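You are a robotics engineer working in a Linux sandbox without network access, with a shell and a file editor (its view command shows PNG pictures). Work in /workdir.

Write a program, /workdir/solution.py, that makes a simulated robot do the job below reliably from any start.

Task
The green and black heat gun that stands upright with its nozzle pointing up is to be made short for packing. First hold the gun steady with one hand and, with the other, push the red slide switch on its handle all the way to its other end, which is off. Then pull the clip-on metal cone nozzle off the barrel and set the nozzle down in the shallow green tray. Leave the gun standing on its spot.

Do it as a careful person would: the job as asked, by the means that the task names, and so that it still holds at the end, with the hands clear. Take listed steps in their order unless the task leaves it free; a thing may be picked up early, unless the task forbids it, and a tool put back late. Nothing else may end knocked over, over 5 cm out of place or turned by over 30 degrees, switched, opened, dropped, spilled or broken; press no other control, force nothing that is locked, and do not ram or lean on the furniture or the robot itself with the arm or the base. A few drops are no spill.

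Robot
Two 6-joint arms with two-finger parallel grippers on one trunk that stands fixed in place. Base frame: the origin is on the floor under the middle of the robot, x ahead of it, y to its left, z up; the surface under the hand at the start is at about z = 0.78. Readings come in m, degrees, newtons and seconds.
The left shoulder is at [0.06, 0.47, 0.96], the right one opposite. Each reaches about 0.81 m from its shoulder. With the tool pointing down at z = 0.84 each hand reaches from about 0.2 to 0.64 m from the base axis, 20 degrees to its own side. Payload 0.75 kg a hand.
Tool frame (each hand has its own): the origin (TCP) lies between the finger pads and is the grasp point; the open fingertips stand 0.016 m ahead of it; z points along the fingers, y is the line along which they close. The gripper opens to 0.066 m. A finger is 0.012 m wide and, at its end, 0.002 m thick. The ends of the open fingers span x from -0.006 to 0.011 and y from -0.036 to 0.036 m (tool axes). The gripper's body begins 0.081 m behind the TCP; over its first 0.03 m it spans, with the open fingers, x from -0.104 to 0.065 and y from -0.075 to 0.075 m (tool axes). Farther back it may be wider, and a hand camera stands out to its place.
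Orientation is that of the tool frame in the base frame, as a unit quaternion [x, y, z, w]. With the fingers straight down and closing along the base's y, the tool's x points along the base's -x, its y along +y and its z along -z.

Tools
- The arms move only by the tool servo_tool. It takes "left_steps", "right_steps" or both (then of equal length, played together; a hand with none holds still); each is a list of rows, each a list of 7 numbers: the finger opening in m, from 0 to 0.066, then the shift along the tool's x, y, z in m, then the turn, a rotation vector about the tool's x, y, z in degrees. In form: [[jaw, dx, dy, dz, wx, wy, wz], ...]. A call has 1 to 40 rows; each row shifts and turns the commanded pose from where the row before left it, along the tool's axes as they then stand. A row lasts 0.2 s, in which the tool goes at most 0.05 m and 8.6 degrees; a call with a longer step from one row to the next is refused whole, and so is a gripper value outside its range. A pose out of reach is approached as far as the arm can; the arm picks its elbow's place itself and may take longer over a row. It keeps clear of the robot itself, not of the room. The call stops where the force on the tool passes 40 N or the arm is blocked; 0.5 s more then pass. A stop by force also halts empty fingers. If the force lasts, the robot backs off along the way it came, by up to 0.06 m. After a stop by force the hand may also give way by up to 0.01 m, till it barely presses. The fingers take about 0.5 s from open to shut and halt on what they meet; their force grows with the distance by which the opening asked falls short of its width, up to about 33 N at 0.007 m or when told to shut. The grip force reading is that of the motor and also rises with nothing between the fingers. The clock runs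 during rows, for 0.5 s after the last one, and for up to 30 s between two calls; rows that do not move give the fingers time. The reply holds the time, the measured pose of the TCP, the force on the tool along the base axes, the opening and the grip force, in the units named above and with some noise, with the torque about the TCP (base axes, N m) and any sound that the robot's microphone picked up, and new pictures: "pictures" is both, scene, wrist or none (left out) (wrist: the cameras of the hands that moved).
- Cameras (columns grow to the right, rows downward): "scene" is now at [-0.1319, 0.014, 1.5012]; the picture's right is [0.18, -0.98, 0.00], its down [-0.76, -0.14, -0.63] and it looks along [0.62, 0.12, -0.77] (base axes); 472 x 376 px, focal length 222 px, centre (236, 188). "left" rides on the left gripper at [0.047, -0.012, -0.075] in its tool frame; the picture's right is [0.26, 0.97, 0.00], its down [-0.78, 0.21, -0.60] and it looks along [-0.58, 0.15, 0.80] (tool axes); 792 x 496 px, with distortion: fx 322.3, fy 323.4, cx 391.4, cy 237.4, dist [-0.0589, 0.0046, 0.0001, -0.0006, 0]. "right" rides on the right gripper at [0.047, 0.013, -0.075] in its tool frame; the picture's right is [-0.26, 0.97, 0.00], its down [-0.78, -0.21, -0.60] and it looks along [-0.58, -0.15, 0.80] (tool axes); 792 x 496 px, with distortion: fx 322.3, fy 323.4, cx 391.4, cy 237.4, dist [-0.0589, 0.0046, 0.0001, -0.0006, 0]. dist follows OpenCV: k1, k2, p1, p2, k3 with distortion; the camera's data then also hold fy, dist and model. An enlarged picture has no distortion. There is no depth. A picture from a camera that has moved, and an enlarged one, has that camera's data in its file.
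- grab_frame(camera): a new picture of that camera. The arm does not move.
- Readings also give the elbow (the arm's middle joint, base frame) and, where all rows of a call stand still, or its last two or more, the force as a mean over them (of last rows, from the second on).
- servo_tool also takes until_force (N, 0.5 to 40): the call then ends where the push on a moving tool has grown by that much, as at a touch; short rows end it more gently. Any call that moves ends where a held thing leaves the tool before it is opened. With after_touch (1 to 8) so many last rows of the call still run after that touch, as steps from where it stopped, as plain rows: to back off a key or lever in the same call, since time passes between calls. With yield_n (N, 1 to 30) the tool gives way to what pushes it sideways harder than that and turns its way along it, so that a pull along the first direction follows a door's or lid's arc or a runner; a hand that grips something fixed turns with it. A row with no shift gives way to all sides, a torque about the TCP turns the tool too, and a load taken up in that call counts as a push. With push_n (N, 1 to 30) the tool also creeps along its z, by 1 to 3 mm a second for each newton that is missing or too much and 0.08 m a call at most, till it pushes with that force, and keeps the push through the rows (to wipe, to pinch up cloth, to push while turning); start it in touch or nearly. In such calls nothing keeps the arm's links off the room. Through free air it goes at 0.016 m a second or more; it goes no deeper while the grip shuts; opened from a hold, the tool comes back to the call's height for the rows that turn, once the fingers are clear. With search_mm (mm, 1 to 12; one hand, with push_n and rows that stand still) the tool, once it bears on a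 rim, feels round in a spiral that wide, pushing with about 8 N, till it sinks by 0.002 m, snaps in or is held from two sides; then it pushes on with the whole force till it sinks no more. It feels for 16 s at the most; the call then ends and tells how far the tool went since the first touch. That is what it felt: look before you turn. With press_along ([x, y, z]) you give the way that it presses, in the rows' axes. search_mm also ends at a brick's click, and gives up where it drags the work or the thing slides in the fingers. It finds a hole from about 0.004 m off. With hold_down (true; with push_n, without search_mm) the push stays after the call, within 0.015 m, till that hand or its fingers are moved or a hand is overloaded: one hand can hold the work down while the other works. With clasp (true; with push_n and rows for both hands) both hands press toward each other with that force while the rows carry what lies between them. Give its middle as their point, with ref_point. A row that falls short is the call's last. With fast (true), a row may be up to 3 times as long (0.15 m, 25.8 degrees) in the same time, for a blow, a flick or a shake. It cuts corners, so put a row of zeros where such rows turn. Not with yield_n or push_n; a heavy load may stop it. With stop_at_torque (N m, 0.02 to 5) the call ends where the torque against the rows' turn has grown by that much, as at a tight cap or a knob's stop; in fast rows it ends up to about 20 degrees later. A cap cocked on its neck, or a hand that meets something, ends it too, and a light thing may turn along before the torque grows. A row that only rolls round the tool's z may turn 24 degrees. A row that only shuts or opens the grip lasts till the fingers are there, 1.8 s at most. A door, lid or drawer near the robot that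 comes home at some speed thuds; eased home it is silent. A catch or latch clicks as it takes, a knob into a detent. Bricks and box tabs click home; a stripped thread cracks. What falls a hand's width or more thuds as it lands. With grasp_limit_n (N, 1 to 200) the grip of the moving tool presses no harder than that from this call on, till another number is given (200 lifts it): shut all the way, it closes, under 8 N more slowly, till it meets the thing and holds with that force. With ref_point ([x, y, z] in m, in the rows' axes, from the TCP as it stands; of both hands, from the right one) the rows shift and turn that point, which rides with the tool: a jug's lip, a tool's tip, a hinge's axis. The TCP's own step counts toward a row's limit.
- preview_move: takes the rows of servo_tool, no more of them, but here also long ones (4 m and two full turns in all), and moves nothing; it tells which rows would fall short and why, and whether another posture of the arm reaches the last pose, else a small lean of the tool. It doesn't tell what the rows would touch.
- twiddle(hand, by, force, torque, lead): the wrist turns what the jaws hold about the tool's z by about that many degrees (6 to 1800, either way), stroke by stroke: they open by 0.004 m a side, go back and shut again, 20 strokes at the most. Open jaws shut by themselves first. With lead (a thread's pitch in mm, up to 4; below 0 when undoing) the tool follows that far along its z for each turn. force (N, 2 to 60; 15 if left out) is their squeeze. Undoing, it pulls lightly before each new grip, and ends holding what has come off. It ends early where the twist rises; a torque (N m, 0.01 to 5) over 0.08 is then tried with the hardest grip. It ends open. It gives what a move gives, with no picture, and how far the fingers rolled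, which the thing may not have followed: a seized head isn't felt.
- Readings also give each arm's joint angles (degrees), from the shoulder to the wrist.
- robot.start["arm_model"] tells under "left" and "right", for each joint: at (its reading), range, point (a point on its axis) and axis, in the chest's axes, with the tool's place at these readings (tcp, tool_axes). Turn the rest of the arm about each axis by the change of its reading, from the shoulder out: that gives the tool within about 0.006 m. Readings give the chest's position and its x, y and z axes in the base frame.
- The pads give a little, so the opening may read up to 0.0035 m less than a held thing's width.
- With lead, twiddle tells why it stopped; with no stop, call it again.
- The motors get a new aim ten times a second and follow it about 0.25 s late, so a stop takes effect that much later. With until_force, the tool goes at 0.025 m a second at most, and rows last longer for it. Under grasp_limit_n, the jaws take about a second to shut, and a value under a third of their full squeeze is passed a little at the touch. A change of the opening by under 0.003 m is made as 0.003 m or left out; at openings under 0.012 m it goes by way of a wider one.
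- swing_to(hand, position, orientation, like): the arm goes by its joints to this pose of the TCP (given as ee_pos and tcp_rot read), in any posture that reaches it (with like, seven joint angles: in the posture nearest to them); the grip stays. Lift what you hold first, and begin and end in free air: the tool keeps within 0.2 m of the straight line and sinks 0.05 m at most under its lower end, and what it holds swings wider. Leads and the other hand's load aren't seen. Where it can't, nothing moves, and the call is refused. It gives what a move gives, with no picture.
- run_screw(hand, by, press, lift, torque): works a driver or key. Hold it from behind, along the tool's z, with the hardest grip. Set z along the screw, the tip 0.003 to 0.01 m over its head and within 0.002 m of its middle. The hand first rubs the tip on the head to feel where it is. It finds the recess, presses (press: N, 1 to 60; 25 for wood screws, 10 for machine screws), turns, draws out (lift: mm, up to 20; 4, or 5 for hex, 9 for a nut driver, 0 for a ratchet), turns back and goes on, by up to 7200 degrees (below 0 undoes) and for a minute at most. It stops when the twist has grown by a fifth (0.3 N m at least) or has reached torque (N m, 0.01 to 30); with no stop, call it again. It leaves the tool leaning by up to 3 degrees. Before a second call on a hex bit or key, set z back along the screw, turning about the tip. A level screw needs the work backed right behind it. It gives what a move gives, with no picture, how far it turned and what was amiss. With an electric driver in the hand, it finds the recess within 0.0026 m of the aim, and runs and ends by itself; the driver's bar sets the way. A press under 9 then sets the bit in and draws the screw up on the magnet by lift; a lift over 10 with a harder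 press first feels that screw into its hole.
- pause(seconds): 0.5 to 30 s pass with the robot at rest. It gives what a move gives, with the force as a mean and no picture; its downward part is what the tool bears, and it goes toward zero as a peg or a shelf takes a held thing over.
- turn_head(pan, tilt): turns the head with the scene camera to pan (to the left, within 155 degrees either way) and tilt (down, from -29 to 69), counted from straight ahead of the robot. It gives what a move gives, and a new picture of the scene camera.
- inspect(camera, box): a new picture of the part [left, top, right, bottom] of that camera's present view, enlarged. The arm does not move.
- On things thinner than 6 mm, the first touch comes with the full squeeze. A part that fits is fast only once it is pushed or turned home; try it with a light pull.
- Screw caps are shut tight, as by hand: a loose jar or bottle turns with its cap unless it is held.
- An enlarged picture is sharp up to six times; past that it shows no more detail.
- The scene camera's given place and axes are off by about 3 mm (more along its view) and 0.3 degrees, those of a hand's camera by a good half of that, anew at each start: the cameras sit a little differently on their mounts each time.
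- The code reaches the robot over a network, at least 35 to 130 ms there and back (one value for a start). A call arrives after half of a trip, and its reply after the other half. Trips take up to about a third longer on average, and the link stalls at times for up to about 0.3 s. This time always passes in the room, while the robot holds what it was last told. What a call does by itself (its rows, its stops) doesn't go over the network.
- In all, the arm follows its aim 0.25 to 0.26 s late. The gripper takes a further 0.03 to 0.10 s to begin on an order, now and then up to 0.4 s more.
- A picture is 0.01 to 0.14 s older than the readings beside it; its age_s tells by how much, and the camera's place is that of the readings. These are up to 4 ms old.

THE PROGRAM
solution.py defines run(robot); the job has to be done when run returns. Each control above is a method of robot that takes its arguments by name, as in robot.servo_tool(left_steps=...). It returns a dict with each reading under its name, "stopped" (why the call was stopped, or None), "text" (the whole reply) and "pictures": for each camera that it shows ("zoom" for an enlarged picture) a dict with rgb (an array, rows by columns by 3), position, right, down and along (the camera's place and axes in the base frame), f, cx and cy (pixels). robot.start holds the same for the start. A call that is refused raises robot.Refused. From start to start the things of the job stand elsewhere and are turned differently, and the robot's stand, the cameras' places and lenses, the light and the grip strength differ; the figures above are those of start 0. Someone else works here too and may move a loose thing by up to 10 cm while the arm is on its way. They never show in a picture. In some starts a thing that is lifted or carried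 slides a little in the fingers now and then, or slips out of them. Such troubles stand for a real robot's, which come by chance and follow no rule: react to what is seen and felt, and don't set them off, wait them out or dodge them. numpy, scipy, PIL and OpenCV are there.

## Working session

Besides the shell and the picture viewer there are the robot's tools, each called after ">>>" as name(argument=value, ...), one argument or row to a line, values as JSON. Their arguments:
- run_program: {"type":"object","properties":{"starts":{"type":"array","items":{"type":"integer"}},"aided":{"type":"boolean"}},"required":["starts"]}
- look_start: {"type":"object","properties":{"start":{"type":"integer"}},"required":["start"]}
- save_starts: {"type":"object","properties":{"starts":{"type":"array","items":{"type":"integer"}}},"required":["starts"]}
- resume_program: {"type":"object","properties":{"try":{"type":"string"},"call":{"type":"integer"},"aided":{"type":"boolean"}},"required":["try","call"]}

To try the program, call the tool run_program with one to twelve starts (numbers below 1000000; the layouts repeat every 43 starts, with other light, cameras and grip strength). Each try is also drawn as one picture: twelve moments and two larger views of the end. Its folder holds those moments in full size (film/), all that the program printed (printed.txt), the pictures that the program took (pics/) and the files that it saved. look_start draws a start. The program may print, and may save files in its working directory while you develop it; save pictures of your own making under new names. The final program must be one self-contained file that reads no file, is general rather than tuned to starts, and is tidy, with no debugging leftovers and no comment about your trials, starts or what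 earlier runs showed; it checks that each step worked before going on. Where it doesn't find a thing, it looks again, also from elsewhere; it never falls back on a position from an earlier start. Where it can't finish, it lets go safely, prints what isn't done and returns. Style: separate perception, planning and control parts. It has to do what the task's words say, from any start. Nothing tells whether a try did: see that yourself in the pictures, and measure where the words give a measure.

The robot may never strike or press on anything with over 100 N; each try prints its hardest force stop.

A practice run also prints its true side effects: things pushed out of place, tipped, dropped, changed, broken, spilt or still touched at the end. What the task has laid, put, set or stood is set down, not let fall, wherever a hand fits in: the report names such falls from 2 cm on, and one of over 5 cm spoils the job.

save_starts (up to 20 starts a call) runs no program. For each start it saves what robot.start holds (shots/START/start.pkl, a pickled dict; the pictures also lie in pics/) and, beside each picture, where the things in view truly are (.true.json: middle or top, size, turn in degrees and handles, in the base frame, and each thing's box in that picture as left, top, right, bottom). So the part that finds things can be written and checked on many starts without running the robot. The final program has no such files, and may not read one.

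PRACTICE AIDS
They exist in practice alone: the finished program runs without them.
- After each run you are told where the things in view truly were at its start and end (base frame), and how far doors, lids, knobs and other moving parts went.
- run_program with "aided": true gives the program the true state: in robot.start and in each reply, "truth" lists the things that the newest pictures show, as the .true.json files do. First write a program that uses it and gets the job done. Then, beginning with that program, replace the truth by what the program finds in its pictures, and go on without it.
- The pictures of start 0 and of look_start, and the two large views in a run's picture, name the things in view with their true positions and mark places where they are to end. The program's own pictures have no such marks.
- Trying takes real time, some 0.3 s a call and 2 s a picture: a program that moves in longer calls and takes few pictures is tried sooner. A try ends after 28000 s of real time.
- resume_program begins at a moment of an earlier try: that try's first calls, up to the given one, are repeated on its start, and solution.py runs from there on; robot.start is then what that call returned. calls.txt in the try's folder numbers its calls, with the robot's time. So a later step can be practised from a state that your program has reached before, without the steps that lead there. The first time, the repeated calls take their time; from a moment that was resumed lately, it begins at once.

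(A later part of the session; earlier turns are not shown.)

```bash
cd /workdir && cat parts/40_plan.py parts/50_arm.py
```

```text
# ----------------------------------------------------------------------------------------------
# Planning. Every option has a cost: about 1 for each thing that is tight, infinite if unsafe.
# ----------------------------------------------------------------------------------------------

OPEN = 0.066
STANDOFF = 0.1
PULL_LIFT = 0.05
HOVER = 0.07
PARK = np.radians([0, -25, 85, 0, 105, 0])
OTHER = {'left': 'right', 'right': 'left'}


class World:
    """What was last seen on the bench, and the tool poses at which something has gone wrong."""

    def __init__(self, bench, gun, tray, clutter, failures):
        self.bench, self.gun, self.tray, self.clutter, self.failures = bench, gun, tray, clutter, failures

    def things(self):
        return self.clutter + tray_walls(self.tray)

    def room(self):
        shelf = upright_box([self.bench.far - 0.02, -2, BENCH + 0.47], [2, 2, 2])
        return Solid([upright_box([-1, -2, 0], [2, 2, BENCH]), shelf] + self.things())

    def with_gun_at(self, gun):
        return World(self.bench, gun, self.tray, self.clutter, self.failures)

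    def doubt(self, T):
        """The cost of trying again much what has failed before."""
        return sum(np.exp(-np.sum((T - other)[:3, :3] ** 2) / 0.5 - np.sum((T - other)[:3, 3] ** 2) / 0.05 ** 2)
                   for other in self.failures)


def tightness(value, least, ample):
    return np.inf if value < least else 2 * (max(ample - value, 0) / (ample - least)) ** 2


def postures_through(kin, poses):
    """The best unbroken series of postures through the poses, and its cost."""
    margin, best = np.radians(10), (np.inf, None)
    for first in kin.solutions(poses[0], margin):
        series = [first]
        for T in poses[1:]:
            q = kin.nearest(T, series[-1], margin)
            if q is None or np.abs(q - series[-1]).max() > np.radians(45):
                break
            series.append(q)
        else:
            angles = np.degrees(series)
            cost = (tightness(np.abs(angles[:, 4]).min(), 17, 32) + 1.5 * tightness(angles[:, 2].min(), 47, 80)
                    + tightness(np.min(175 - np.abs(angles[:, [3, 5]])), 10, 30) + 0.3 * (angles[0, 3] / 120) ** 2)
            best = min(best, (cost, series), key=lambda option: option[0])
    return best


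class Stance:
    """A way for one arm to work on a thing. The grip is the tool's pose in the thing's frame;
    the postures lead from there back to where the approach begins."""

    def __init__(self, kin, grip, poses, opening, cost):
        self.kin, self.grip, self.opening, self.T = kin, grip, opening, poses[0]
        strain, self.postures = postures_through(kin, poses)
        self.cost = cost + strain

    def balls(self):
        return [arm_balls(self.kin, q, self.opening) for q in self.postures]

    def sweep(self):
        return np.vstack([part for parts in self.balls for part in parts])

    def add_clearance(self, room, gun, low=False):
        """Adds the cost of what is near. Low work brings the fingers down to the bench."""
        fingers, body = (np.vstack(part) for part in zip(*self.balls))
        self.cost += tightness(gun.gap(body), 0.012, 0.03)
        if low:
            self.cost += (tightness(room.gap(body), 0.008, 0.025) + tightness(gun.gap(fingers), 0.004, 0.03)
                          + tightness(Solid(room.boxes[1:]).gap(fingers), 0.001, 0.02))
        else:
            self.cost += tightness(room.gap(self.sweep()), 0.018, 0.04)


def cheapest(stances, count):
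    return sorted((s for s in stances if s.cost < np.inf), key=lambda s: s.cost)[:count]


def clear_ones(stances, world, count, low=False):
    for stance in stances:
        stance.cost += world.doubt(stance.T)
    room, gun, stances = world.room(), gun_solid(world.gun), cheapest(stances, 5 * count)
    for stance in stances:
        stance.add_clearance(room, gun, low)
    return cheapest(stances, count)


def approach_poses(T):
    return [backed(T, distance) for distance in np.linspace(0, STANDOFF, 4)]


def headings_from(kin, point, widest):
    return heading(point - kin.shoulder) + np.radians(np.arange(-widest, widest + 1, 15))


def barrel_holds(kin, world, also_at=()):
    """Ways to hold the gun round its barrel, where it stands and at these further places.
    The forearm's roll is soft, so a hold is the steadier the less a vertical force twists it."""
    stances = []
    for azimuth, pitch, roll in itertools.product(headings_from(kin, world.gun[:3, 3], 60), (-10, 0, 12, 24), (0, np.pi)):
        R = tool_axes(azimuth, np.radians(pitch), roll)
        grip = inv(world.gun) @ pose(world.gun[:3, 3] + 0.175 * UP - R @ [FINGER_TIP[0], 0, -0.004], R)
        cost = 0.3 * ((pitch - 6) / 18) ** 2
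        for place in also_at:
            cost += sum(s.cost for s in clear_ones([Stance(kin, grip, approach_poses(place @ grip), OPEN, 0)],
                                                   world.with_gun_at(place), 1)) or np.inf
        stance = Stance(kin, grip, approach_poses(world.gun @ grip), OPEN, cost)
        if stance.cost < np.inf:
            stance.cost += (kin.jacobian(stance.postures[0])[2, 3] / 0.13) ** 2
            stances.append(stance)
    return clear_ones(stances, world, 24)


@functools.lru_cache(maxsize=1)
def push_grips():
    """Poses in the gun's frame at which the shut fingertips just touch the back of the switch. The cost
    grows as a touch that is a little off gets glancing, or as the hand comes near the gun."""
    switch = pose(SWITCH_ON, np.column_stack([SLIDE, np.cross(SLIDE_NORMAL, SLIDE), SLIDE_NORMAL]))
    normals = unit([(1, a, b) for a in np.linspace(-2, 2, 33) for b in np.linspace(-2, 2, 33)])
    extent = (apply(inv(switch), switch_part(0)[0]) @ -normals.T).max(axis=0)
    asides = np.outer(np.arange(-6, 7), [0, 0.001, 0])
    errors = np.array([(0, 0, 0), (0, 0.003, 0), (0, -0.003, 0), (0, 0, 0.0025)])
    tip = np.vstack(finger_pieces(0.0)[::3]) - FINGER_TIP
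    gun, fingers, grips = Solid(gun_solid(np.eye(4)).boxes[:-1]), finger_balls(0.0), []
    for angles in itertools.product(range(0, 360, 15), range(15, 80, 10), range(0, 360, 20)):
        R = tool_axes(*np.radians(angles))
        corners = tip @ R.T @ switch[:3, :3]
        offsets = asides + [0, 0, -0.0035 - corners[:, 2].min()]
        if offsets[0, 2] > 0.0037:
            continue
        touch = -(extent + (corners @ normals.T).max(axis=0) + (offsets[:, None] + errors) @ normals.T) / normals[:, 0]
        square = normals[touch.argmax(axis=2), 0]
        best = np.argmax(square.min(axis=1) + square.mean(axis=1) - 5 * np.abs(asides[:, 1]))
        grip = pose(apply(switch, offsets[best] + [touch[best, 0].max(), 0, 0]) - R @ FINGER_TIP, R)
        end = shifted(grip, SWITCH_TRAVEL * SLIDE)
        cost = (2 * tightness(square[best].min(), 0.7, 1.0) + tightness(gun.gap(placed(end, HAND_BALLS)), 0.014, 0.035)
                + tightness(gun.gap(placed(end, fingers[fingers[:, 2] < -0.01])), 0.004, 0.012))
        if cost < np.inf:
            grips.append((grip, cost))
    return grips


def switch_pushes(kin, world):
    stances = []
    for grip, cost in push_grips():
        T = world.gun @ grip
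        poses = [world.gun @ shifted(grip, SWITCH_TRAVEL * SLIDE)] + approach_poses(T)[1:]
        stances.append(Stance(kin, grip, poses, 0.0, cost))
    return clear_ones(stances, world, 50)


def nozzle_pulls(kin, world):
    """Ways to pull the nozzle by its collar. A steep hand can later set it down more upright."""
    pinch, stances = np.array([FINGER_TIP[0], 0, 0.0065]), []
    lower_edge = np.array([(np.interp(-z, -FINGER[:, 0], FINGER[:, 2]), 0, z) for z in (0.016, -0.012)]) - pinch
    for azimuth, pitch in itertools.product(headings_from(kin, world.gun[:3, 3], 60), range(0, 41, 8)):
        R = tool_axes(azimuth, np.radians(pitch), 0)
        height = max(CAGE_TOP + 0.003 - (lower_edge @ R[2]).min(), NOZZLE_FOOT + COLLAR[2])
        T = pose(world.gun[:3, 3] + height * UP - R @ pinch, R)
        poses = [shifted(T, PULL_LIFT * UP)] + approach_poses(T)
        stances.append(Stance(kin, inv(world.gun) @ T, poses, OPEN, 0.6 * ((40 - pitch) / 30) ** 2))
    return clear_ones(stances, world, 24)


def nozzle_picks(kin, world, nozzle):
    """Ways to take a loose nozzle by its collar with the fingertips just clear of what it rests on."""
    floor, collar = nozzle_part(nozzle)[0][:, 2].min(), apply(nozzle, COLLAR)
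    tips, stances = np.vstack(finger_pieces(OPEN)[::3]), []
    for spin, swing in itertools.product(np.radians(np.arange(0, 360, 15)), repeat=2):
        R = nozzle[:3, :3] @ rot([0, 0, spin]) @ rot([0, swing, 0])
        if R[2, 2] > -0.7 or abs(R[2, 1]) > 0.3:
            continue
        T = pose(collar - FINGER_TIP[0] * R[:, 0], R)
        back = max(0, (floor + 0.002 - apply(T, tips)[:, 2].min()) / -R[2, 2])
        T = backed(T, back)
        axis = R.T @ nozzle[:3, 2]
        lean = np.degrees(np.arctan2(axis[0], -axis[2]))
        cost = tightness(-back, -0.013, -0.004) + tilt_cost(lean - np.clip(lean, -50, 35))
        stances.append(Stance(kin, inv(nozzle) @ T, approach_poses(T), OPEN, cost))
    return clear_ones(stances, world, 30, low=True)


def tilt_cost(degrees):
    return (degrees / 22) ** 2


def nozzle_layings(kin, world, nozzle, spots):
    """Ways to stand the nozzle, held at this pose in the tool's frame, at one of the spots (point, cost).
    It may come down tilted, for it swivels upright between the fingers as it is pressed down."""
    tips, collar, stances = np.vstack(finger_pieces(COLLAR_WIDTH)[::3]), apply(nozzle, COLLAR), []
    for point, cost in spots:
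        for azimuth, pitch, roll in itertools.product(headings_from(kin, point, 75), range(40, 91, 5), (0, np.pi)):
            R = tool_axes(azimuth, np.radians(pitch), roll)
            T = pose(point - R @ collar + max(COLLAR[2], ((collar - tips) @ R[2]).max()) * UP, R)
            stances.append(Stance(kin, T, [shifted(T, up * UP) for up in (0, HOVER / 2, HOVER)],
                                  COLLAR_WIDTH, cost + tilt_cost(tilt_of(T @ nozzle))))
    return clear_ones(stances, world, 150, low=True)


def tray_spots(world):
    return [(apply(world.tray, [x, y, TRAY_FLOOR]), 0.6 * np.hypot(x / 0.12, y / 0.085))
            for x in (-0.05, 0, 0.05) for y in (-0.025, 0, 0.025)]


def bench_spots(world):
    """Free spots on the bench, those in the middle between the arms first."""
    things = Solid(world.things() + gun_solid(world.gun).boxes)
    points = [np.array([x, y, BENCH]) for x in np.linspace(world.bench.near + 0.07, world.bench.far - 0.07, 3)
              for y in np.arange(-0.3, 0.31, 0.06)]
    return [(point, 10 * abs(point[1])) for point in points if things.gap(np.array([[*point, 0.05]])) > 0
            and not in_tray(world.tray, point)]


def in_tray(tray, point):
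    return bool(np.all(np.abs(apply(inv(tray), point)[:2]) < TRAY_HALF - 0.01))


def best_beside(stances, balls):
    """The cost and the best of the stances while the other arm stands at these balls."""
    best = (np.inf, None)
    for stance in stances:
        if stance.cost < best[0]:
            cost = stance.cost + tightness(ball_gap(stance.sweep(), balls), 0.022, 0.05)
            best = min(best, (cost, stance), key=lambda option: option[0])
    return best


def plan_hold(kins, world, tasks):
    """The cost, the arm and the hold that best let the other arm do the first task. The later tasks
    count too, but can have another hold."""
    regrip, options = 1.5, []
    for name, kin in kins.items():
        ways = [task(kins[OTHER[name]], world) for task in tasks]
        for hold in barrel_holds(kin, world):
            costs = [best_beside(stances, np.vstack(hold.balls[0]))[0] + (carry_cost(kins[OTHER[name]], world)
                     if task is nozzle_pulls else 0) for task, stances in zip(tasks, ways)]
            options.append((name, hold, np.array(costs)))
    if not options:
        return np.inf, None, None
    anew = regrip + np.min([hold.cost + costs for _, hold, costs in options], axis=0)
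    return min(((hold.cost + costs[0] + np.minimum(costs, anew)[1:].sum(), name, hold) for name, hold, costs in options),
               key=lambda option: option[0])


def carry_cost(kin, world):
    return tightness(-np.linalg.norm(world.tray[:2, 3] - kin.shoulder[:2]), -0.7, -0.55)


def nearer_places(kins, world):
    """Free places near the gun's own at which both arms reach it better, the best first."""
    x, y, yaw = *world.gun[:2, 3], heading(world.gun[:, 0])
    outline = np.array([(0, 0, 0.02, 0.043), (0.06, 0, 0.03, 0.025), (0.11, 0, 0.02, 0.025),
                        (0.155, -0.024, 0.02, 0.016), (0.155, 0.024, 0.02, 0.016)])
    things, options = Solid(world.things()), []
    nearest = min(things.gap(placed(world.gun, outline)), 0.015)
    for dx, dy, turn in itertools.product(np.arange(-3, 4) * 0.025, np.arange(-9, 10) * 0.02, np.radians([-25, 0, 25])):
        place = standing(x + dx, y + dy, yaw + turn)
        feet = placed(place, outline)
        reach = max(np.linalg.norm(place[:2, 3] - kin.shoulder[:2]) for kin in kins.values())
        if (np.hypot(dx, dy) > 0.02 and np.min(feet[:, 0] - feet[:, 3]) > world.bench.near + 0.005
                and np.max(feet[:, 0] + feet[:, 3]) < world.bench.far - 0.005 and things.gap(feet) > 0.015
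                and min(things.gap(placed(T, outline)) for T in line(world.gun, place, 0.02, 8)) >= nearest):
            options.append((np.hypot(dx, dy) + 0.05 * abs(turn) + 4 * max(reach - 0.72, 0), place))
    return [place for _, place in sorted(options, key=lambda option: option[0])]


def plan_shift(kins, world, place):
    """The cost, the arm and the hold with which to move the gun to a place."""
    return min(((hold.cost, name, hold) for name, kin in kins.items() for hold in barrel_holds(kin, world, [place])),
               key=lambda option: option[0], default=(np.inf, None, None))


def plan_nearer(kins, world, tasks):
    """The cost of the tasks after a move of the gun, and the place to move it to."""
    best, tried = (np.inf, None), []
    for place in nearer_places(kins, world):
        if all(np.abs(place - other).max() > 0.035 for other in tried):
            tried.append(place)
            cost = plan_hold(kins, world.with_gun_at(place), tasks)[0] + 0.5 * plan_shift(kins, world, place)[0]
            best = min(best, (cost, place), key=lambda option: option[0])
            if best[0] < 3.5 + 0.5 * len(tried) or len(tried) == 15:
                break
    return best


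def plan_route(kin, start, goal, opening, world, other, load):
    """Postures that lead from start to goal by straight joint moves, clear of the room, the gun
    and the other arm's balls. The load is given as balls in the tool's frame."""
    room, gun = world.room(), gun_solid(world.gun)

    def gaps(q):
        balls = np.vstack([*arm_balls(kin, q, opening), placed(kin.forward(q)[0], load)])
        return np.array([room.gap(balls), gun.gap(balls), ball_gap(balls, other)])

    wanted = np.minimum([0.045, 0.04, 0.05], np.minimum(gaps(start), gaps(goal)) - 0.004)

    def free(q):
        return kin.forward(q)[0][0, 3] > 0.12 and np.all(gaps(q) > wanted)

    def clear(a, b):
        count = 3 + int(np.abs((b - a) * [1, 1, 1, 0.4, 0.4, 0.2]).max() / np.radians(2))
        return all(free(q) for q in random.permutation(np.linspace(a, b, count)[1:-1]))

    random = np.random.default_rng(0)
    if clear(start, goal):
        return short_swings(kin, start, goal)
    nodes = np.array([start, goal] + [q for q in via_postures(kin, start, goal, random) if free(q)])
    lengths = cdist(*[nodes * [1, 1, 1, 0.5, 0.5, 0.3]] * 2) + 0.5
    checked = set()
    for _ in range(1500):
        before = dijkstra(lengths, indices=1, return_predecessors=True)[1]
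        if before[0] < 0:
            break
        route = [0]
        while route[-1] != 1:
            route.append(before[route[-1]])
        for a, b in zip(route, route[1:]):
            if (a, b) not in checked and not clear(nodes[a], nodes[b]):
                lengths[a, b] = lengths[b, a] = 0
                break
            checked.add((a, b))
        else:
            return [q for a, b in zip(route, route[1:]) for q in short_swings(kin, nodes[a], nodes[b])]
    raise Trouble('there is no free way for the arm')


def via_postures(kin, start, goal, random):
    """Postures to go by: drawn back from either end, folded up as when parked, or in between."""
    vias = [kin.nearest(shifted(backed(kin.forward(q)[0], back), up * UP), q, np.radians(5)) for q in (start, goal)
            for back, up in ((0.06, 0.02), (0, 0.08), (0.06, 0.1), (0.12, 0.06), (0.04, 0.2), (0.12, 0.2))]
    for along in np.linspace(0, 1, 120):
        q = start + along * (goal - start)
        q[1:3] += random.uniform() * (PARK[1:3] - q[1:3])
        vias.append(q + np.radians([15, 10, 15, 20, 20, 10]) * random.normal(size=6))
    low, high = kin.limits.T + np.radians([[8], [-8]])
    return [q for q in vias if q is not None and np.all((q > low) & (q < high)) and q[2] > 0.8 and abs(q[4]) > 0.15]


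def short_swings(kin, a, b):
    """Splits a joint move until the tool stays near a straight line in each piece."""
    postures = np.linspace(a, b, 9)
    path = np.array([kin.forward(q)[0][:3, 3] for q in postures])
    if np.abs(path - np.linspace(path[0], path[-1], 9)).max() < 0.09 and path[:, 2].min() > path[[0, -1], 2].min() - 0.025:
        return [b]
    middle = max(postures[3:6], key=lambda q: abs(q[4]))
    return short_swings(kin, a, middle) + short_swings(kin, middle, b)


# ----------------------------------------------------------------------------------------------
# Control
# ----------------------------------------------------------------------------------------------

class Arm:
    """Moves one arm. Friction lets each soft joint rest anywhere in a band round its aim, so the
    aims sent lead the wanted path by the edge of that band, and by the give under a wanted force."""
    STIFFNESS = np.degrees([2.8, 3.7, 6.5, 0.28, 2.3, 0.28])
    MOST_BIAS = np.radians([0.8, 1.4, 0.8, 3.0, 1.2, 3.0])
    FULL_SQUEEZE = 200

    def __init__(self, robot, name):
        self.robot, self.name = robot, name
        self.kin = Kinematics(robot.start['arm_model'][name], np.array(robot.start['chest position']))
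        self.partner = None
        self.read(robot.start)
        self.jaw, self.squeeze = OPEN, self.FULL_SQUEEZE
        self.aim, self.bias = self.T.copy(), np.zeros(6)

    def read(self, reply):
        self.reply = reply
        self.T = pose(reply[self.name + '_ee_pos'], Rotation.from_quat(reply[self.name + '_tcp_rot']).as_matrix())
        self.q = self.kin.from_reading(reply[self.name + '_joint angles'])
        self.width = reply[self.name + '_grip_width']

    def take(self, reply):
        """Takes in the reply to a move. A stop leaves both arms aimed at where they are."""
        for arm in (self, self.partner):
            arm.read(reply)
            if reply['stopped']:
                arm.aim, arm.bias = arm.T.copy(), np.zeros(6)

    def heard(self, sound):
        return sound in str(self.reply.get('heard'))

    def balls(self):
        return np.vstack(arm_balls(self.kin, self.q, self.width))

    def joints(self, T, like=None):
        q = self.kin.nearest(T, self.q if like is None else like)
        if q is None:
            raise Trouble(f'the {self.name} arm cannot reach a pose')
        return q

    def band(self, q):
        """Reading minus aim for each joint while it turns forward and while it turns back."""
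        T, _, wrist = self.kin.forward(q)
        near, far = (np.linalg.norm((p - self.kin.shoulder)[:2]) for p in (wrist, T[:3, 3]))
        forward = np.radians([-0.16, 1.3 * (near - 0.27), 0.02, -0.2, -0.03, -0.2])
        back = np.radians([0.16, 2.8 * near + 1.8 * far, 0.82, 0.2, 0.38, 0.2])
        return forward + self.bias, back + self.bias

    def lag(self):
        here, aimed = self.kin.nearest(self.T, self.q), self.kin.nearest(self.aim, self.q)
        return np.mean(self.band(self.q), axis=0) if here is None or aimed is None else here - aimed

    def learn_bias(self):
        lag = self.lag()
        self.bias = np.clip(self.bias + lag - np.clip(lag, *self.band(self.q)), -self.MOST_BIAS, self.MOST_BIAS)

    def give(self, q, force):
        """How far the aims must lead the joints for the tool to exert a force."""
        return np.asarray(force) @ self.kin.jacobian(q) / self.STIFFNESS

    def force_along(self, way):
        """The force, per newton along a way, whose sudden release lets the tool spring straight along it."""
        force = np.linalg.solve(self.kin.jacobian(self.q) @ self.give(self.q, np.eye(3)).T, way)
        return force / (force @ way)

    def aims_along(self, poses, force=(0, 0, 0)):
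        """Aims that carry the tool through these poses against a load."""
        q, lag, aims = self.joints(self.T), self.lag(), []
        give = self.give(q, force)
        for T in poses:
            target = self.joints(T, q)
            forward, back = self.band(target)
            turning = np.clip((target - q) / np.radians(0.05), -1, 1)
            edge = np.where(turning > 0, forward, back)
            lag = np.clip(lag + np.abs(turning) * (edge - lag), forward, back)
            if not aims:
                aims.append(self.kin.forward(q - lag + give)[0])
            q = target
            aims.append(self.kin.forward(q - lag + give)[0])
        return aims

    def rows(self, aims):
        """Rows of servo_tool that lead through these aims."""
        rows = []
        for goal in aims:
            for T in line(self.aim, goal, 0.045, 8.0):
                step = inv(self.aim) @ T
                rows.append([self.jaw, *step[:3, 3].tolist(), *np.degrees(rotvec(step[:3, :3])).tolist()])
                self.aim = T
        return rows

    def send(self, aims, **options):
        """Runs through the aims and tells whether no call was stopped."""
        for first in range(0, len(aims), 18):
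            self.take(self.robot.servo_tool(**{self.name + '_steps': self.rows(aims[first:first + 18])}, **options))
            if self.reply['stopped']:
                return False
        return True

    def move(self, T, step=0.015):
        """Goes in a straight line through free air."""
        if not self.send(self.aims_along(line(self.T, T, step, 5.0))):
            raise Trouble(f'the {self.name} arm was stopped: {self.reply["stopped"]}')
        self.learn_bias()

    def settle(self, T, tolerance, step=0.01):
        """Goes to a pose and corrects until the reading is close to it. If it never gets there,
        something is in the way, and the corrections are dropped so that no force builds up."""
        bias = self.bias
        for _ in range(4):
            self.move(T, step)
            if np.linalg.norm(self.T[:3, 3] - T[:3, 3]) < tolerance:
                return
        self.bias = bias

    def lower_to_touch(self, most):
        """Goes down in short steps until the tool no longer follows. Tells whether it touched."""
        start, stalls = self.T, 0
        while stalls < 3 and start[2, 3] - self.T[2, 3] < most:
            height = self.T[2, 3]
            self.move(shifted(start, (height - start[2, 3] - 0.004) * UP))
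            stalls = stalls + 1 if height - self.T[2, 3] < 0.0013 else 0
        self.bias = np.zeros(6)
        return stalls == 3

    def press(self, force, at=None, rows=2):
        """Keeps the tool at a pose, by default where it is, exerting a force."""
        q = self.joints(self.T if at is None else at)
        return self.send([self.kin.forward(q - np.mean(self.band(q), axis=0) + self.give(q, force))[0]] * rows)

    def swing(self, q, halvings=4):
        """Goes to a posture by the joints, in shorter pieces if the robot finds no way."""
        self.bias = np.zeros(6)
        aim = q - np.mean(self.band(q), axis=0)
        T = self.kin.forward(aim)[0]
        try:
            reply = self.robot.swing_to(hand=self.name, position=T[:3, 3].tolist(), like=self.kin.to_reading(aim),
                                        orientation=Rotation.from_matrix(T[:3, :3]).as_quat().tolist())
        except self.robot.Refused:
            if not halvings:
                raise
            self.swing((self.q + q) / 2, halvings - 1)
            self.swing(q, halvings - 1)
            return
        self.aim = T
        self.take(reply)
        if reply['stopped']:
            raise Trouble(f'the {self.name} arm was stopped: {reply["stopped"]}')

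    def grip(self, opening, squeeze=FULL_SQUEEZE):
        if (opening, squeeze) != (self.jaw, self.squeeze):
            options = {} if squeeze == self.squeeze else {'grasp_limit_n': squeeze}
            self.jaw, self.squeeze = opening, squeeze
            self.send([self.aim] * 3, **options)
```

```bash
cd /workdir && cat parts/60_job.py
```

```text
class Job:
    """The steps of the task, each checked and tried again from a fresh look if it fails."""
    ATTEMPTS = 7
    HOLD_DOWN = 10.0

    def __init__(self, robot):
        self.robot = robot
        self.arms = {name: Arm(robot, name) for name in ('left', 'right')}
        for name, arm in self.arms.items():
            arm.partner = self.arms[OTHER[name]]
        self.kins = {name: arm.kin for name, arm in self.arms.items()}
        self.world = self.scene = None
        self.finger_fits = {name: [(np.zeros(3), 25 ** 4)] for name in self.arms}
        self.holder = self.hold_pose = self.held_gun = None
        self.carrier = self.carried = None
        self.exits = {}
        self.failures, self.trying = [], None
        self.spot, self.touched = None, False
        self.slid, self.switch_force = 0.0, np.inf
        self.nozzle_on = self.seated = True
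        self.set_down = False

    # Looking

    def gun_shape(self, switch=True):
        return gun_shape(self.slid if switch else None, self.seated)

    def masked(self, picture):
        view = View(picture)
        for arm in self.arms.values():
            view.add_cover(arm.balls() + [0, 0, 0, 0.012])
        return view

    def look(self):
        self.scene = self.masked(self.robot.grab_frame(camera='scene')['pictures']['scene'])
        return self.scene

    def zoom(self, point, radius):
        """An enlarged scene picture of what lies within a radius of a point."""
        size = self.scene.size
        half = self.scene.focal[0] * radius / np.linalg.norm(point - self.scene.T[:3, 3]) * size / size[1]
        middle = np.clip(self.scene.pixels(point), half, size - half)
        box = np.r_[middle - half, middle + half].astype(int).tolist()
        return self.masked(self.robot.inspect(camera='scene', box=box)['pictures']['zoom'])

    def see_gun(self, place, widest):
        return fit_gun(self.zoom(apply(place, 0.12 * UP), 0.21), self.gun_shape(), place, widest)

    def survey(self):
        """Finds the bench, the gun, the tray and what else stands there."""
        for pan, tilt in ((-4, 52), (-25, 48), (20, 48), (0, 38)):
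            view = self.scene = self.masked(self.robot.turn_head(pan=pan, tilt=tilt)['pictures']['scene'])
            bench = Bench(view)
            fits = (self.see_gun(pose(point), 180) for point in gun_candidates(view, bench)) if bench.found else ()
            gun = next((fit.place for fit in fits if fit.good()), None)
            if gun is not None:
                view.hide(gun_solid(gun).corners(0.006))
                tray = find_tray(view)
                if tray is not None:
                    self.note_gun(gun)
                    self.world = World(bench, gun, tray, find_clutter(view, bench), self.failures)
                    return
        raise Trouble('the standing gun and the tray were not found')

    def note_gun(self, gun):
        """Keeps track of the gun's spot, which goes along when someone else moves the gun."""
        if self.spot is None:
            self.spot = gun
        elif not self.touched and distance_between(gun, self.world.gun) > 0.025:
            self.spot = gun @ inv(self.world.gun) @ self.spot
        self.touched = False

    def nozzle_is_on_gun(self):
        gun = self.world.gun
        view = self.zoom(apply(gun @ NOZZLE_SEAT, 0.02 * UP), 0.1)
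        fit = search_pose(view, SEATED_NOZZLE, gun, apply(gun @ NOZZLE_SEAT, COLLAR), [0.05] * 3 + [0.002, 0.002, 0.01], 30)
        return fit.good(0.45)

    def find_nozzle(self):
        """The pose of the nozzle where it rests in the tray or on the bench."""
        world = self.world
        strip = [np.array([(world.bench.near + world.bench.far) / 2, y, BENCH]) for y in np.arange(-0.6, 0.8, 0.32)]
        for middle in [world.tray[:3, 3]] + sorted(strip, key=lambda point: abs(point[1] - world.gun[1, 3])):
            view = self.zoom(middle, 0.17)
            view.hide(Solid(gun_solid(world.gun).boxes + world.things()).corners(0.006))
            for point in nozzle_candidates(view, world.bench):
                fit = fit_loose_nozzle(self.zoom(point, 0.1), point, BENCH + TRAY_FLOOR * in_tray(world.tray, point))
                if fit.good(0.4):
                    return fit.place
        raise Trouble('the nozzle is not in sight')

    def see_carried(self):
        """Updates how the nozzle sits in the fingers and returns its tilt in degrees."""
        arm = self.carrier
        fit = fit_held_nozzle(self.hand_view(arm), arm.T, self.carried)
        if fit.good():
            self.carried = inv(arm.T) @ fit.place
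        return tilt_of(arm.T @ self.carried)

    def hand_picture(self, arm):
        return self.robot.grab_frame(camera=arm.name)['pictures'][arm.name]

    def calibrate(self, arm):
        if arm.width > OPEN - 0.002:
            self.finger_fits[arm.name].append(fit_fingers(self.hand_picture(arm), arm.T, arm.width))

    def hand_view(self, arm, gun=None):
        """A picture of a hand's camera with the robot masked. The gun's pose as this arm has it
        tells best where the other hand is while that one holds the gun."""
        view = View(self.hand_picture(arm))
        shifts, weights = zip(*self.finger_fits[arm.name])
        view.T = shifted(view.T, -arm.T[:3, :3] @ np.average(shifts, axis=0, weights=weights))
        view.hide(finger_pieces(arm.width, 0.001), arm.T)
        other = arm.partner
        change = gun @ inv(other.T @ self.held_gun) if other is self.holder and gun is not None else np.eye(4)
        view.add_cover(placed(change, other.balls() + [0, 0, 0, 0.004]))
        return view

    def track(self, arm, view, shape, prior, first=False):
        """A thing's pose in the frame of this arm's readings, which is some millimetres and degrees off."""
        pivot, least = arm.T[:3, 3], 0.3 if first else 0.22
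        fits = [] if first else [refine_pose(view, shape, prior, pivot, [0.02] * 3 + [0.004] * 3)]
        if first or fits[0].share < 0.42:
            fits.append(search_pose(view, shape, prior, pivot, [0.05] * 3 + [0.012] * 3, 75 if first else 30))
        fit = fits[0] if fits[0].good(least) and fits[0].share > fits[-1].share - 0.06 else fits[-1]
        if not fit.good(least):
            raise Trouble(f'the {arm.name} camera does not show the work where it should be')
        return fit.place

    # Moving

    def travel(self, arm, posture):
        other = arm.partner.balls()
        load = placed(self.carried, NOZZLE_BALLS) if arm is self.carrier else NOZZLE_BALLS[:0]
        for q in plan_route(arm.kin, arm.q, posture, arm.width, self.world, other, load):
            arm.swing(q)

    def approach(self, arm, stance, shape, place, short=(0, 0, 0), leeway=(1, 1, 1)):
        """Brings a hand to its grip on a thing, or short of it, guided by its camera. The leeway
        widens the tolerance along the tool's axes. Returns the thing's pose as this arm has it."""
        grip, self.trying = shifted(stance.grip, short), stance.T
        arm.grip(OPEN)
        self.calibrate(arm)
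        self.travel(arm, stance.postures[-1])
        self.calibrate(arm)
        arm.grip(stance.opening)
        self.exits[arm.name] = [backed(place @ grip, STANDOFF)]
        for back, tolerance in ((STANDOFF, 0.004), (0.06, 0.003), (0.035, 0.0015), (0.018, 0.0015), (0, 0.001), (0, 0.001), (0, 0.001)):
            arm.settle(backed(place @ grip, back), tolerance)
            view = self.hand_view(arm, place)
            place = self.track(arm, view, shape, place, back == STANDOFF)
            self.exits[arm.name] = [backed(place @ grip, STANDOFF)]
            miss = np.linalg.norm((inv(place @ grip) @ arm.T)[:3, 3] / leeway)
            if miss < 0.0015:
                break
        if miss > 0.005:
            raise Trouble(f'the {arm.name} hand does not get to its grip')
        return place

    def withdraw(self, arm):
        """Takes a hand back out of close work."""
        for T in self.exits.pop(arm.name, []):
            arm.move(T, 0.01)

    def let_go(self, arm):
        if arm.name in self.exits:
            if arm is self.holder:
                self.hold_down(0)
            arm.press(0 * UP)
            if arm.width > 0.004:
                arm.grip(OPEN)
            if arm is self.holder:
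                self.exits[arm.name] = [backed(arm.T, STANDOFF)]
            self.withdraw(arm)
        if arm is self.holder:
            self.holder = None

    def park(self, arm):
        if np.abs(arm.q - PARK).max() > np.radians(5):
            if self.world is None:
                arm.swing(PARK)
            else:
                self.travel(arm, PARK)

    def clear_hands(self):
        """Lets go of everything but a nozzle that is being carried, and parks both arms."""
        arms = sorted(self.arms.values(), key=lambda arm: arm is self.holder)
        if self.carrier and self.carrier.width < 0.006:
            self.carrier = None
        for arm in arms:
            if arm is self.carrier:
                self.withdraw(arm)
            else:
                self.let_go(arm)
            self.park(arm)

    # Holding and moving the gun

    def grasp_gun(self, name, stance, push):
        arm = self.arms[name]
        gun = self.approach(arm, stance, self.gun_shape(), self.world.gun, leeway=(4, 1.3, 2.5))
        arm.grip(0.0)
        if abs(arm.width - BARREL_WIDTH) > 0.006:
            raise Trouble('the barrel is not between the fingers')
        self.held_gun = inv(arm.T) @ self.track(arm, self.hand_view(arm), self.gun_shape(), gun)
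        self.holder, self.hold_pose = arm, arm.T
        self.hold_down(push)
        fit = self.see_gun(self.world.gun, 15)
        if fit.good():
            self.note_gun(fit.place)
            self.world.gun = fit.place
        self.touched = True

    def hold_down(self, force):
        self.holder.press(-force * UP, self.hold_pose)

    def shift_gun(self, place):
        """Lifts the gun just clear of the bench and stands it at another place."""
        cost, name, stance = plan_shift(self.kins, self.world, place)
        if cost == np.inf:
            raise Trouble('the gun cannot be moved')
        self.grasp_gun(name, stance, 0)
        arm, lift = self.holder, 0.012 * UP
        start, goal, width = arm.T, place @ inv(self.world.gun) @ arm.T, arm.width
        try:
            arm.settle(shifted(start, lift), 0.003, 0.004)
            for T in line(start, goal, 0.035, 10):
                if abs(arm.width - width) > 0.0025:
                    raise Trouble('the gun has slid in the fingers')
                arm.settle(shifted(T, lift), 0.006, 0.006)
        finally:
            arm.lower_to_touch(0.04)
            self.hold_pose = arm.T
        self.clear_hands()
        self.survey()

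    def steady_gun(self, tasks):
        """Holds the gun down so that the other hand, which is returned, can do the first task."""
        if self.holder and self.plan_work(tasks[0])[0] < 4:
            return self.holder.partner
        self.clear_hands()
        cost, name, stance = plan_hold(self.kins, self.world, tasks)
        if cost > 10:
            nearer_cost, place = plan_nearer(self.kins, self.world, tasks)
            if nearer_cost < cost - 2:
                self.shift_gun(place)
                cost, name, stance = plan_hold(self.kins, self.world, tasks)
        if cost == np.inf:
            raise Trouble('the gun is out of reach of one arm')
        self.grasp_gun(name, stance, self.HOLD_DOWN)
        return self.holder.partner

    def plan_work(self, task):
        kin = self.holder.partner.kin
        cost, stance = best_beside(task(kin, self.world), self.holder.balls())
        return cost + (carry_cost(kin, self.world) if task is nozzle_pulls else 0), stance

    def begin_work(self, tasks):
        arm = self.steady_gun(tasks)
        cost, stance = self.plan_work(tasks[0])
        if cost == np.inf:
            raise Trouble('there is no room for the second hand')
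        return arm, stance

    # The switch

    def switch_off(self):
        arm, stance = self.begin_work([switch_pushes, nozzle_pulls])
        gun = self.approach(arm, stance, self.gun_shape(), self.world.gun, (self.slid - 0.005) * SLIDE)
        for extra in (6, 10, 14):
            gun, stalled = self.push(arm, stance.grip, gun, extra)
            arm.settle(shifted(arm.T, -0.006 * gun[:3, :3] @ SLIDE), 0.003)
            arm.move(backed(gun @ stance.grip, STANDOFF), 0.01)
            view = self.hand_view(arm, gun)
            gun = self.track(arm, view, self.gun_shape(False), gun)
            slid = switch_position(view, gun)
            self.slid = float(np.clip(stalled if slid is None else slid, 0, SWITCH_TRAVEL))
            if self.slid > SWITCH_TRAVEL - 0.004:
                self.slid = SWITCH_TRAVEL
                del self.exits[arm.name]
                return
            for back in (0.04, 0.015, 0):
                arm.settle(backed(gun @ shifted(stance.grip, (self.slid - 0.005) * SLIDE), back), 0.001)
                gun = self.track(arm, self.hand_view(arm, gun), self.gun_shape(False), gun)
        raise Trouble('the switch does not go to its end')

    def push(self, arm, grip, gun, extra):
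        """Pushes the switch, harder each time that it stalls, until it stays at its end. Once it has
        clicked, the force stays within so many newtons of what that took.
        Returns the gun's pose and how far the fingertips got along the slide."""
        def progress():
            return (apply(inv(gun) @ arm.T, FINGER_TIP) - apply(grip, FINGER_TIP)) @ SLIDE

        resting = (apply(inv(gun) @ arm.T, FINGER_TIP) - apply(grip, FINGER_TIP)) @ SLIDE_NORMAL
        grip = shifted(grip, np.clip(1.3 * resting, 0, 0.003) * SLIDE_NORMAL)
        first, force, got, at_end = gun, 0.0, progress(), 0
        way = 0.75 * arm.force_along(gun[:3, :3] @ SLIDE) - 0.25 * gun[:3, 0]
        while force <= min(self.switch_force + extra, 20 + extra) and at_end < 2:
            goal = gun @ shifted(grip, (got + 0.004) * SLIDE)
            free = arm.send(arm.aims_along([goal] * 2, force * way))
            if arm.heard('click') and self.switch_force == np.inf:
                self.switch_force = force + 2
            view = self.hand_view(arm, gun)
            gun = self.track(arm, view, self.gun_shape(False), gun)
            before, got = got, progress()
            if not free or got > SWITCH_TRAVEL + 0.006 or np.linalg.norm((gun - first) @ [*SWITCH_ON, 1]) > 0.015:
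                break
            if got - before < 0.0012:
                force += 2.0
                at_end += max(got, switch_position(view, gun) or 0) > SWITCH_TRAVEL - 0.0025
        return gun, got

    # The nozzle

    def pull_nozzle(self):
        """Pulls the nozzle off and takes it clear of the gun."""
        arm, stance = self.begin_work([nozzle_pulls])
        gun = self.approach(arm, stance, SEATED_NOZZLE, self.world.gun)
        arm.grip(0.0)
        self.seated = False
        if abs(arm.width - COLLAR_WIDTH) > 0.004:
            raise Trouble("the nozzle's collar is not between the fingers")
        start = arm.T
        for force in np.arange(10, 37, 2):
            if force % 4 == 2:
                self.hold_down(force)
            free = arm.press(force * UP, start, 4)
            popped = arm.heard('pop')
            risen = arm.T[2, 3] - start[2, 3] > 0.03
            if popped or risen or not free:
                break
        arm.press(0 * UP)
        self.hold_down(self.HOLD_DOWN / 2)
        self.exits[arm.name] = [backed(arm.T, STANDOFF)]
        if popped or (risen and abs(arm.width - COLLAR_WIDTH) < 0.004):
            self.nozzle_on = False
        if self.nozzle_on or arm.width < 0.006:
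            self.let_go(arm)
            return
        self.carrier, self.carried = arm, inv(start) @ gun @ NOZZLE_SEAT
        up = shifted(start, max(PULL_LIFT - 0.01, arm.T[2, 3] - start[2, 3]) * UP)
        self.exits[arm.name] = [up, shifted(up, -STANDOFF * unit(up[:3, 2] * [1, 1, 0]))]
        self.withdraw(arm)

    def pick_nozzle(self, nozzle):
        """Takes up a nozzle that has dropped."""
        cost, arm, stance = min(((s.cost + carry_cost(arm.kin, self.world), arm, s) for arm in self.arms.values()
                                 for s in nozzle_picks(arm.kin, self.world, nozzle)),
                                key=lambda option: option[0], default=(np.inf, None, None))
        if cost == np.inf:
            raise Trouble('the dropped nozzle is out of reach')
        nozzle = self.approach(arm, stance, NOZZLE, nozzle)
        arm.grip(0.0)
        if arm.width < 0.02:
            raise Trouble('the dropped nozzle is not between the fingers')
        self.carrier, self.carried, self.set_down = arm, inv(arm.T) @ nozzle, False
        self.exits[arm.name] = [shifted(arm.T, HOVER * UP)]
        self.withdraw(arm)

    def plan_laying(self, spots):
        arm = self.carrier
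        return best_beside(nozzle_layings(arm.kin, self.world, self.carried, spots), arm.partner.balls())

    def lay_nozzle(self):
        """Stands the nozzle in the tray or, if this arm cannot, on the bench for the other one."""
        arm = self.carrier
        self.see_carried()
        cost, stance = self.plan_laying(tray_spots(self.world))
        if self.holder and cost > 5:
            other = self.holder
            self.let_go(other)
            self.park(other)
            cost, stance = self.plan_laying(tray_spots(self.world))
        if cost == np.inf:
            cost, stance = self.plan_laying(bench_spots(self.world))
        if cost == np.inf:
            raise Trouble('there is no place for the nozzle in reach')
        self.trying, planned = stance.T, tilt_of(stance.T @ self.carried)
        self.travel(arm, stance.postures[-1])
        view = self.look()
        view.hide(gun_solid(self.world.gun).corners(0.01))
        if tray_has_moved(view, self.world.tray):
            raise Trouble('the tray has been moved')
        if self.see_carried() > max(planned + 10, 30):
            return
        self.exits[arm.name] = [shifted(stance.T, HOVER * UP)]
        arm.settle(shifted(stance.T, 0.04 * UP), 0.004)
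        if not arm.lower_to_touch(0.075):
            raise Trouble('the nozzle does not come to rest')
        self.stand_up()
        self.carrier, self.set_down = None, True
        arm.press(0 * UP)
        arm.grip(OPEN)
        self.exits[arm.name] = [shifted(arm.T, HOVER * UP)]
        self.clear_hands()

    def stand_up(self):
        """Draws the hand along with the nozzle's rim on the ground until the nozzle has swivelled upright."""
        arm = self.carrier
        for _ in range(6):
            if self.see_carried() < 24:
                return
            arm.grip(0.0, 6)
            lean = unit((arm.T @ self.carried)[:3, 2] * [1, 1, 0])
            arm.send(arm.aims_along(line(arm.T, shifted(arm.T, -0.006 * lean - 0.002 * UP), 0.003, 5), -4 * UP))

    def nozzle_to_tray(self):
        for _ in range(2 * self.ATTEMPTS):
            if self.carrier:
                self.lay_nozzle()
            elif self.nozzle_on:
                self.pull_nozzle()
            else:
                self.clear_hands()
                self.survey()
                self.nozzle_on = not self.set_down and self.nozzle_is_on_gun()
                if not self.nozzle_on:
                    nozzle = self.find_nozzle()
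                    if self.set_down and in_tray(self.world.tray, nozzle[:3, 3]) and tilt_of(nozzle) < 20:
                        return
                    self.pick_nozzle(nozzle)
        raise Trouble('the nozzle does not stay standing in the tray')

    def return_gun(self):
        """Stands the gun back on its spot if it has left it."""
        self.survey()
        for tolerance in (0.022, 0.015, 0.025):
            if distance_between(self.world.gun, self.spot) < tolerance:
                return
            self.shift_gun(self.spot)
        if distance_between(self.world.gun, self.spot) > 0.025:
            raise Trouble('the gun does not come to rest on its spot')

    # The whole task

    def attempt(self, step):
        """Runs a step until it succeeds. Returns the last trouble if it never does."""
        trouble = None
        for _ in range(self.ATTEMPTS):
            try:
                if trouble or self.world is None:
                    self.clear_hands()
                    self.survey()
                step()
                return None
            except (Trouble, self.robot.Refused) as error:
                trouble = error
                if self.trying is not None:
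                    self.failures.append(self.trying)
                    self.trying = None
        return trouble

    def finish(self):
        if self.carrier:
            self.lay_nozzle()
        self.clear_hands()


def run(robot):
    job = Job(robot)
    trouble = job.attempt(job.switch_off)
    if trouble:
        print(f'Not done: the switch is not off and the nozzle was left on ({trouble}).')
    else:
        trouble = job.attempt(job.nozzle_to_tray)
        if trouble:
            print(f'Not done: the nozzle is not in the tray ({trouble}).')
    for step, undone in ((job.finish, 'the hands are not parked'), (job.return_gun, 'the gun is not on its spot')):
        trouble = job.attempt(step)
        if trouble:
            print(f'Not done: {undone} ({trouble}).')
```

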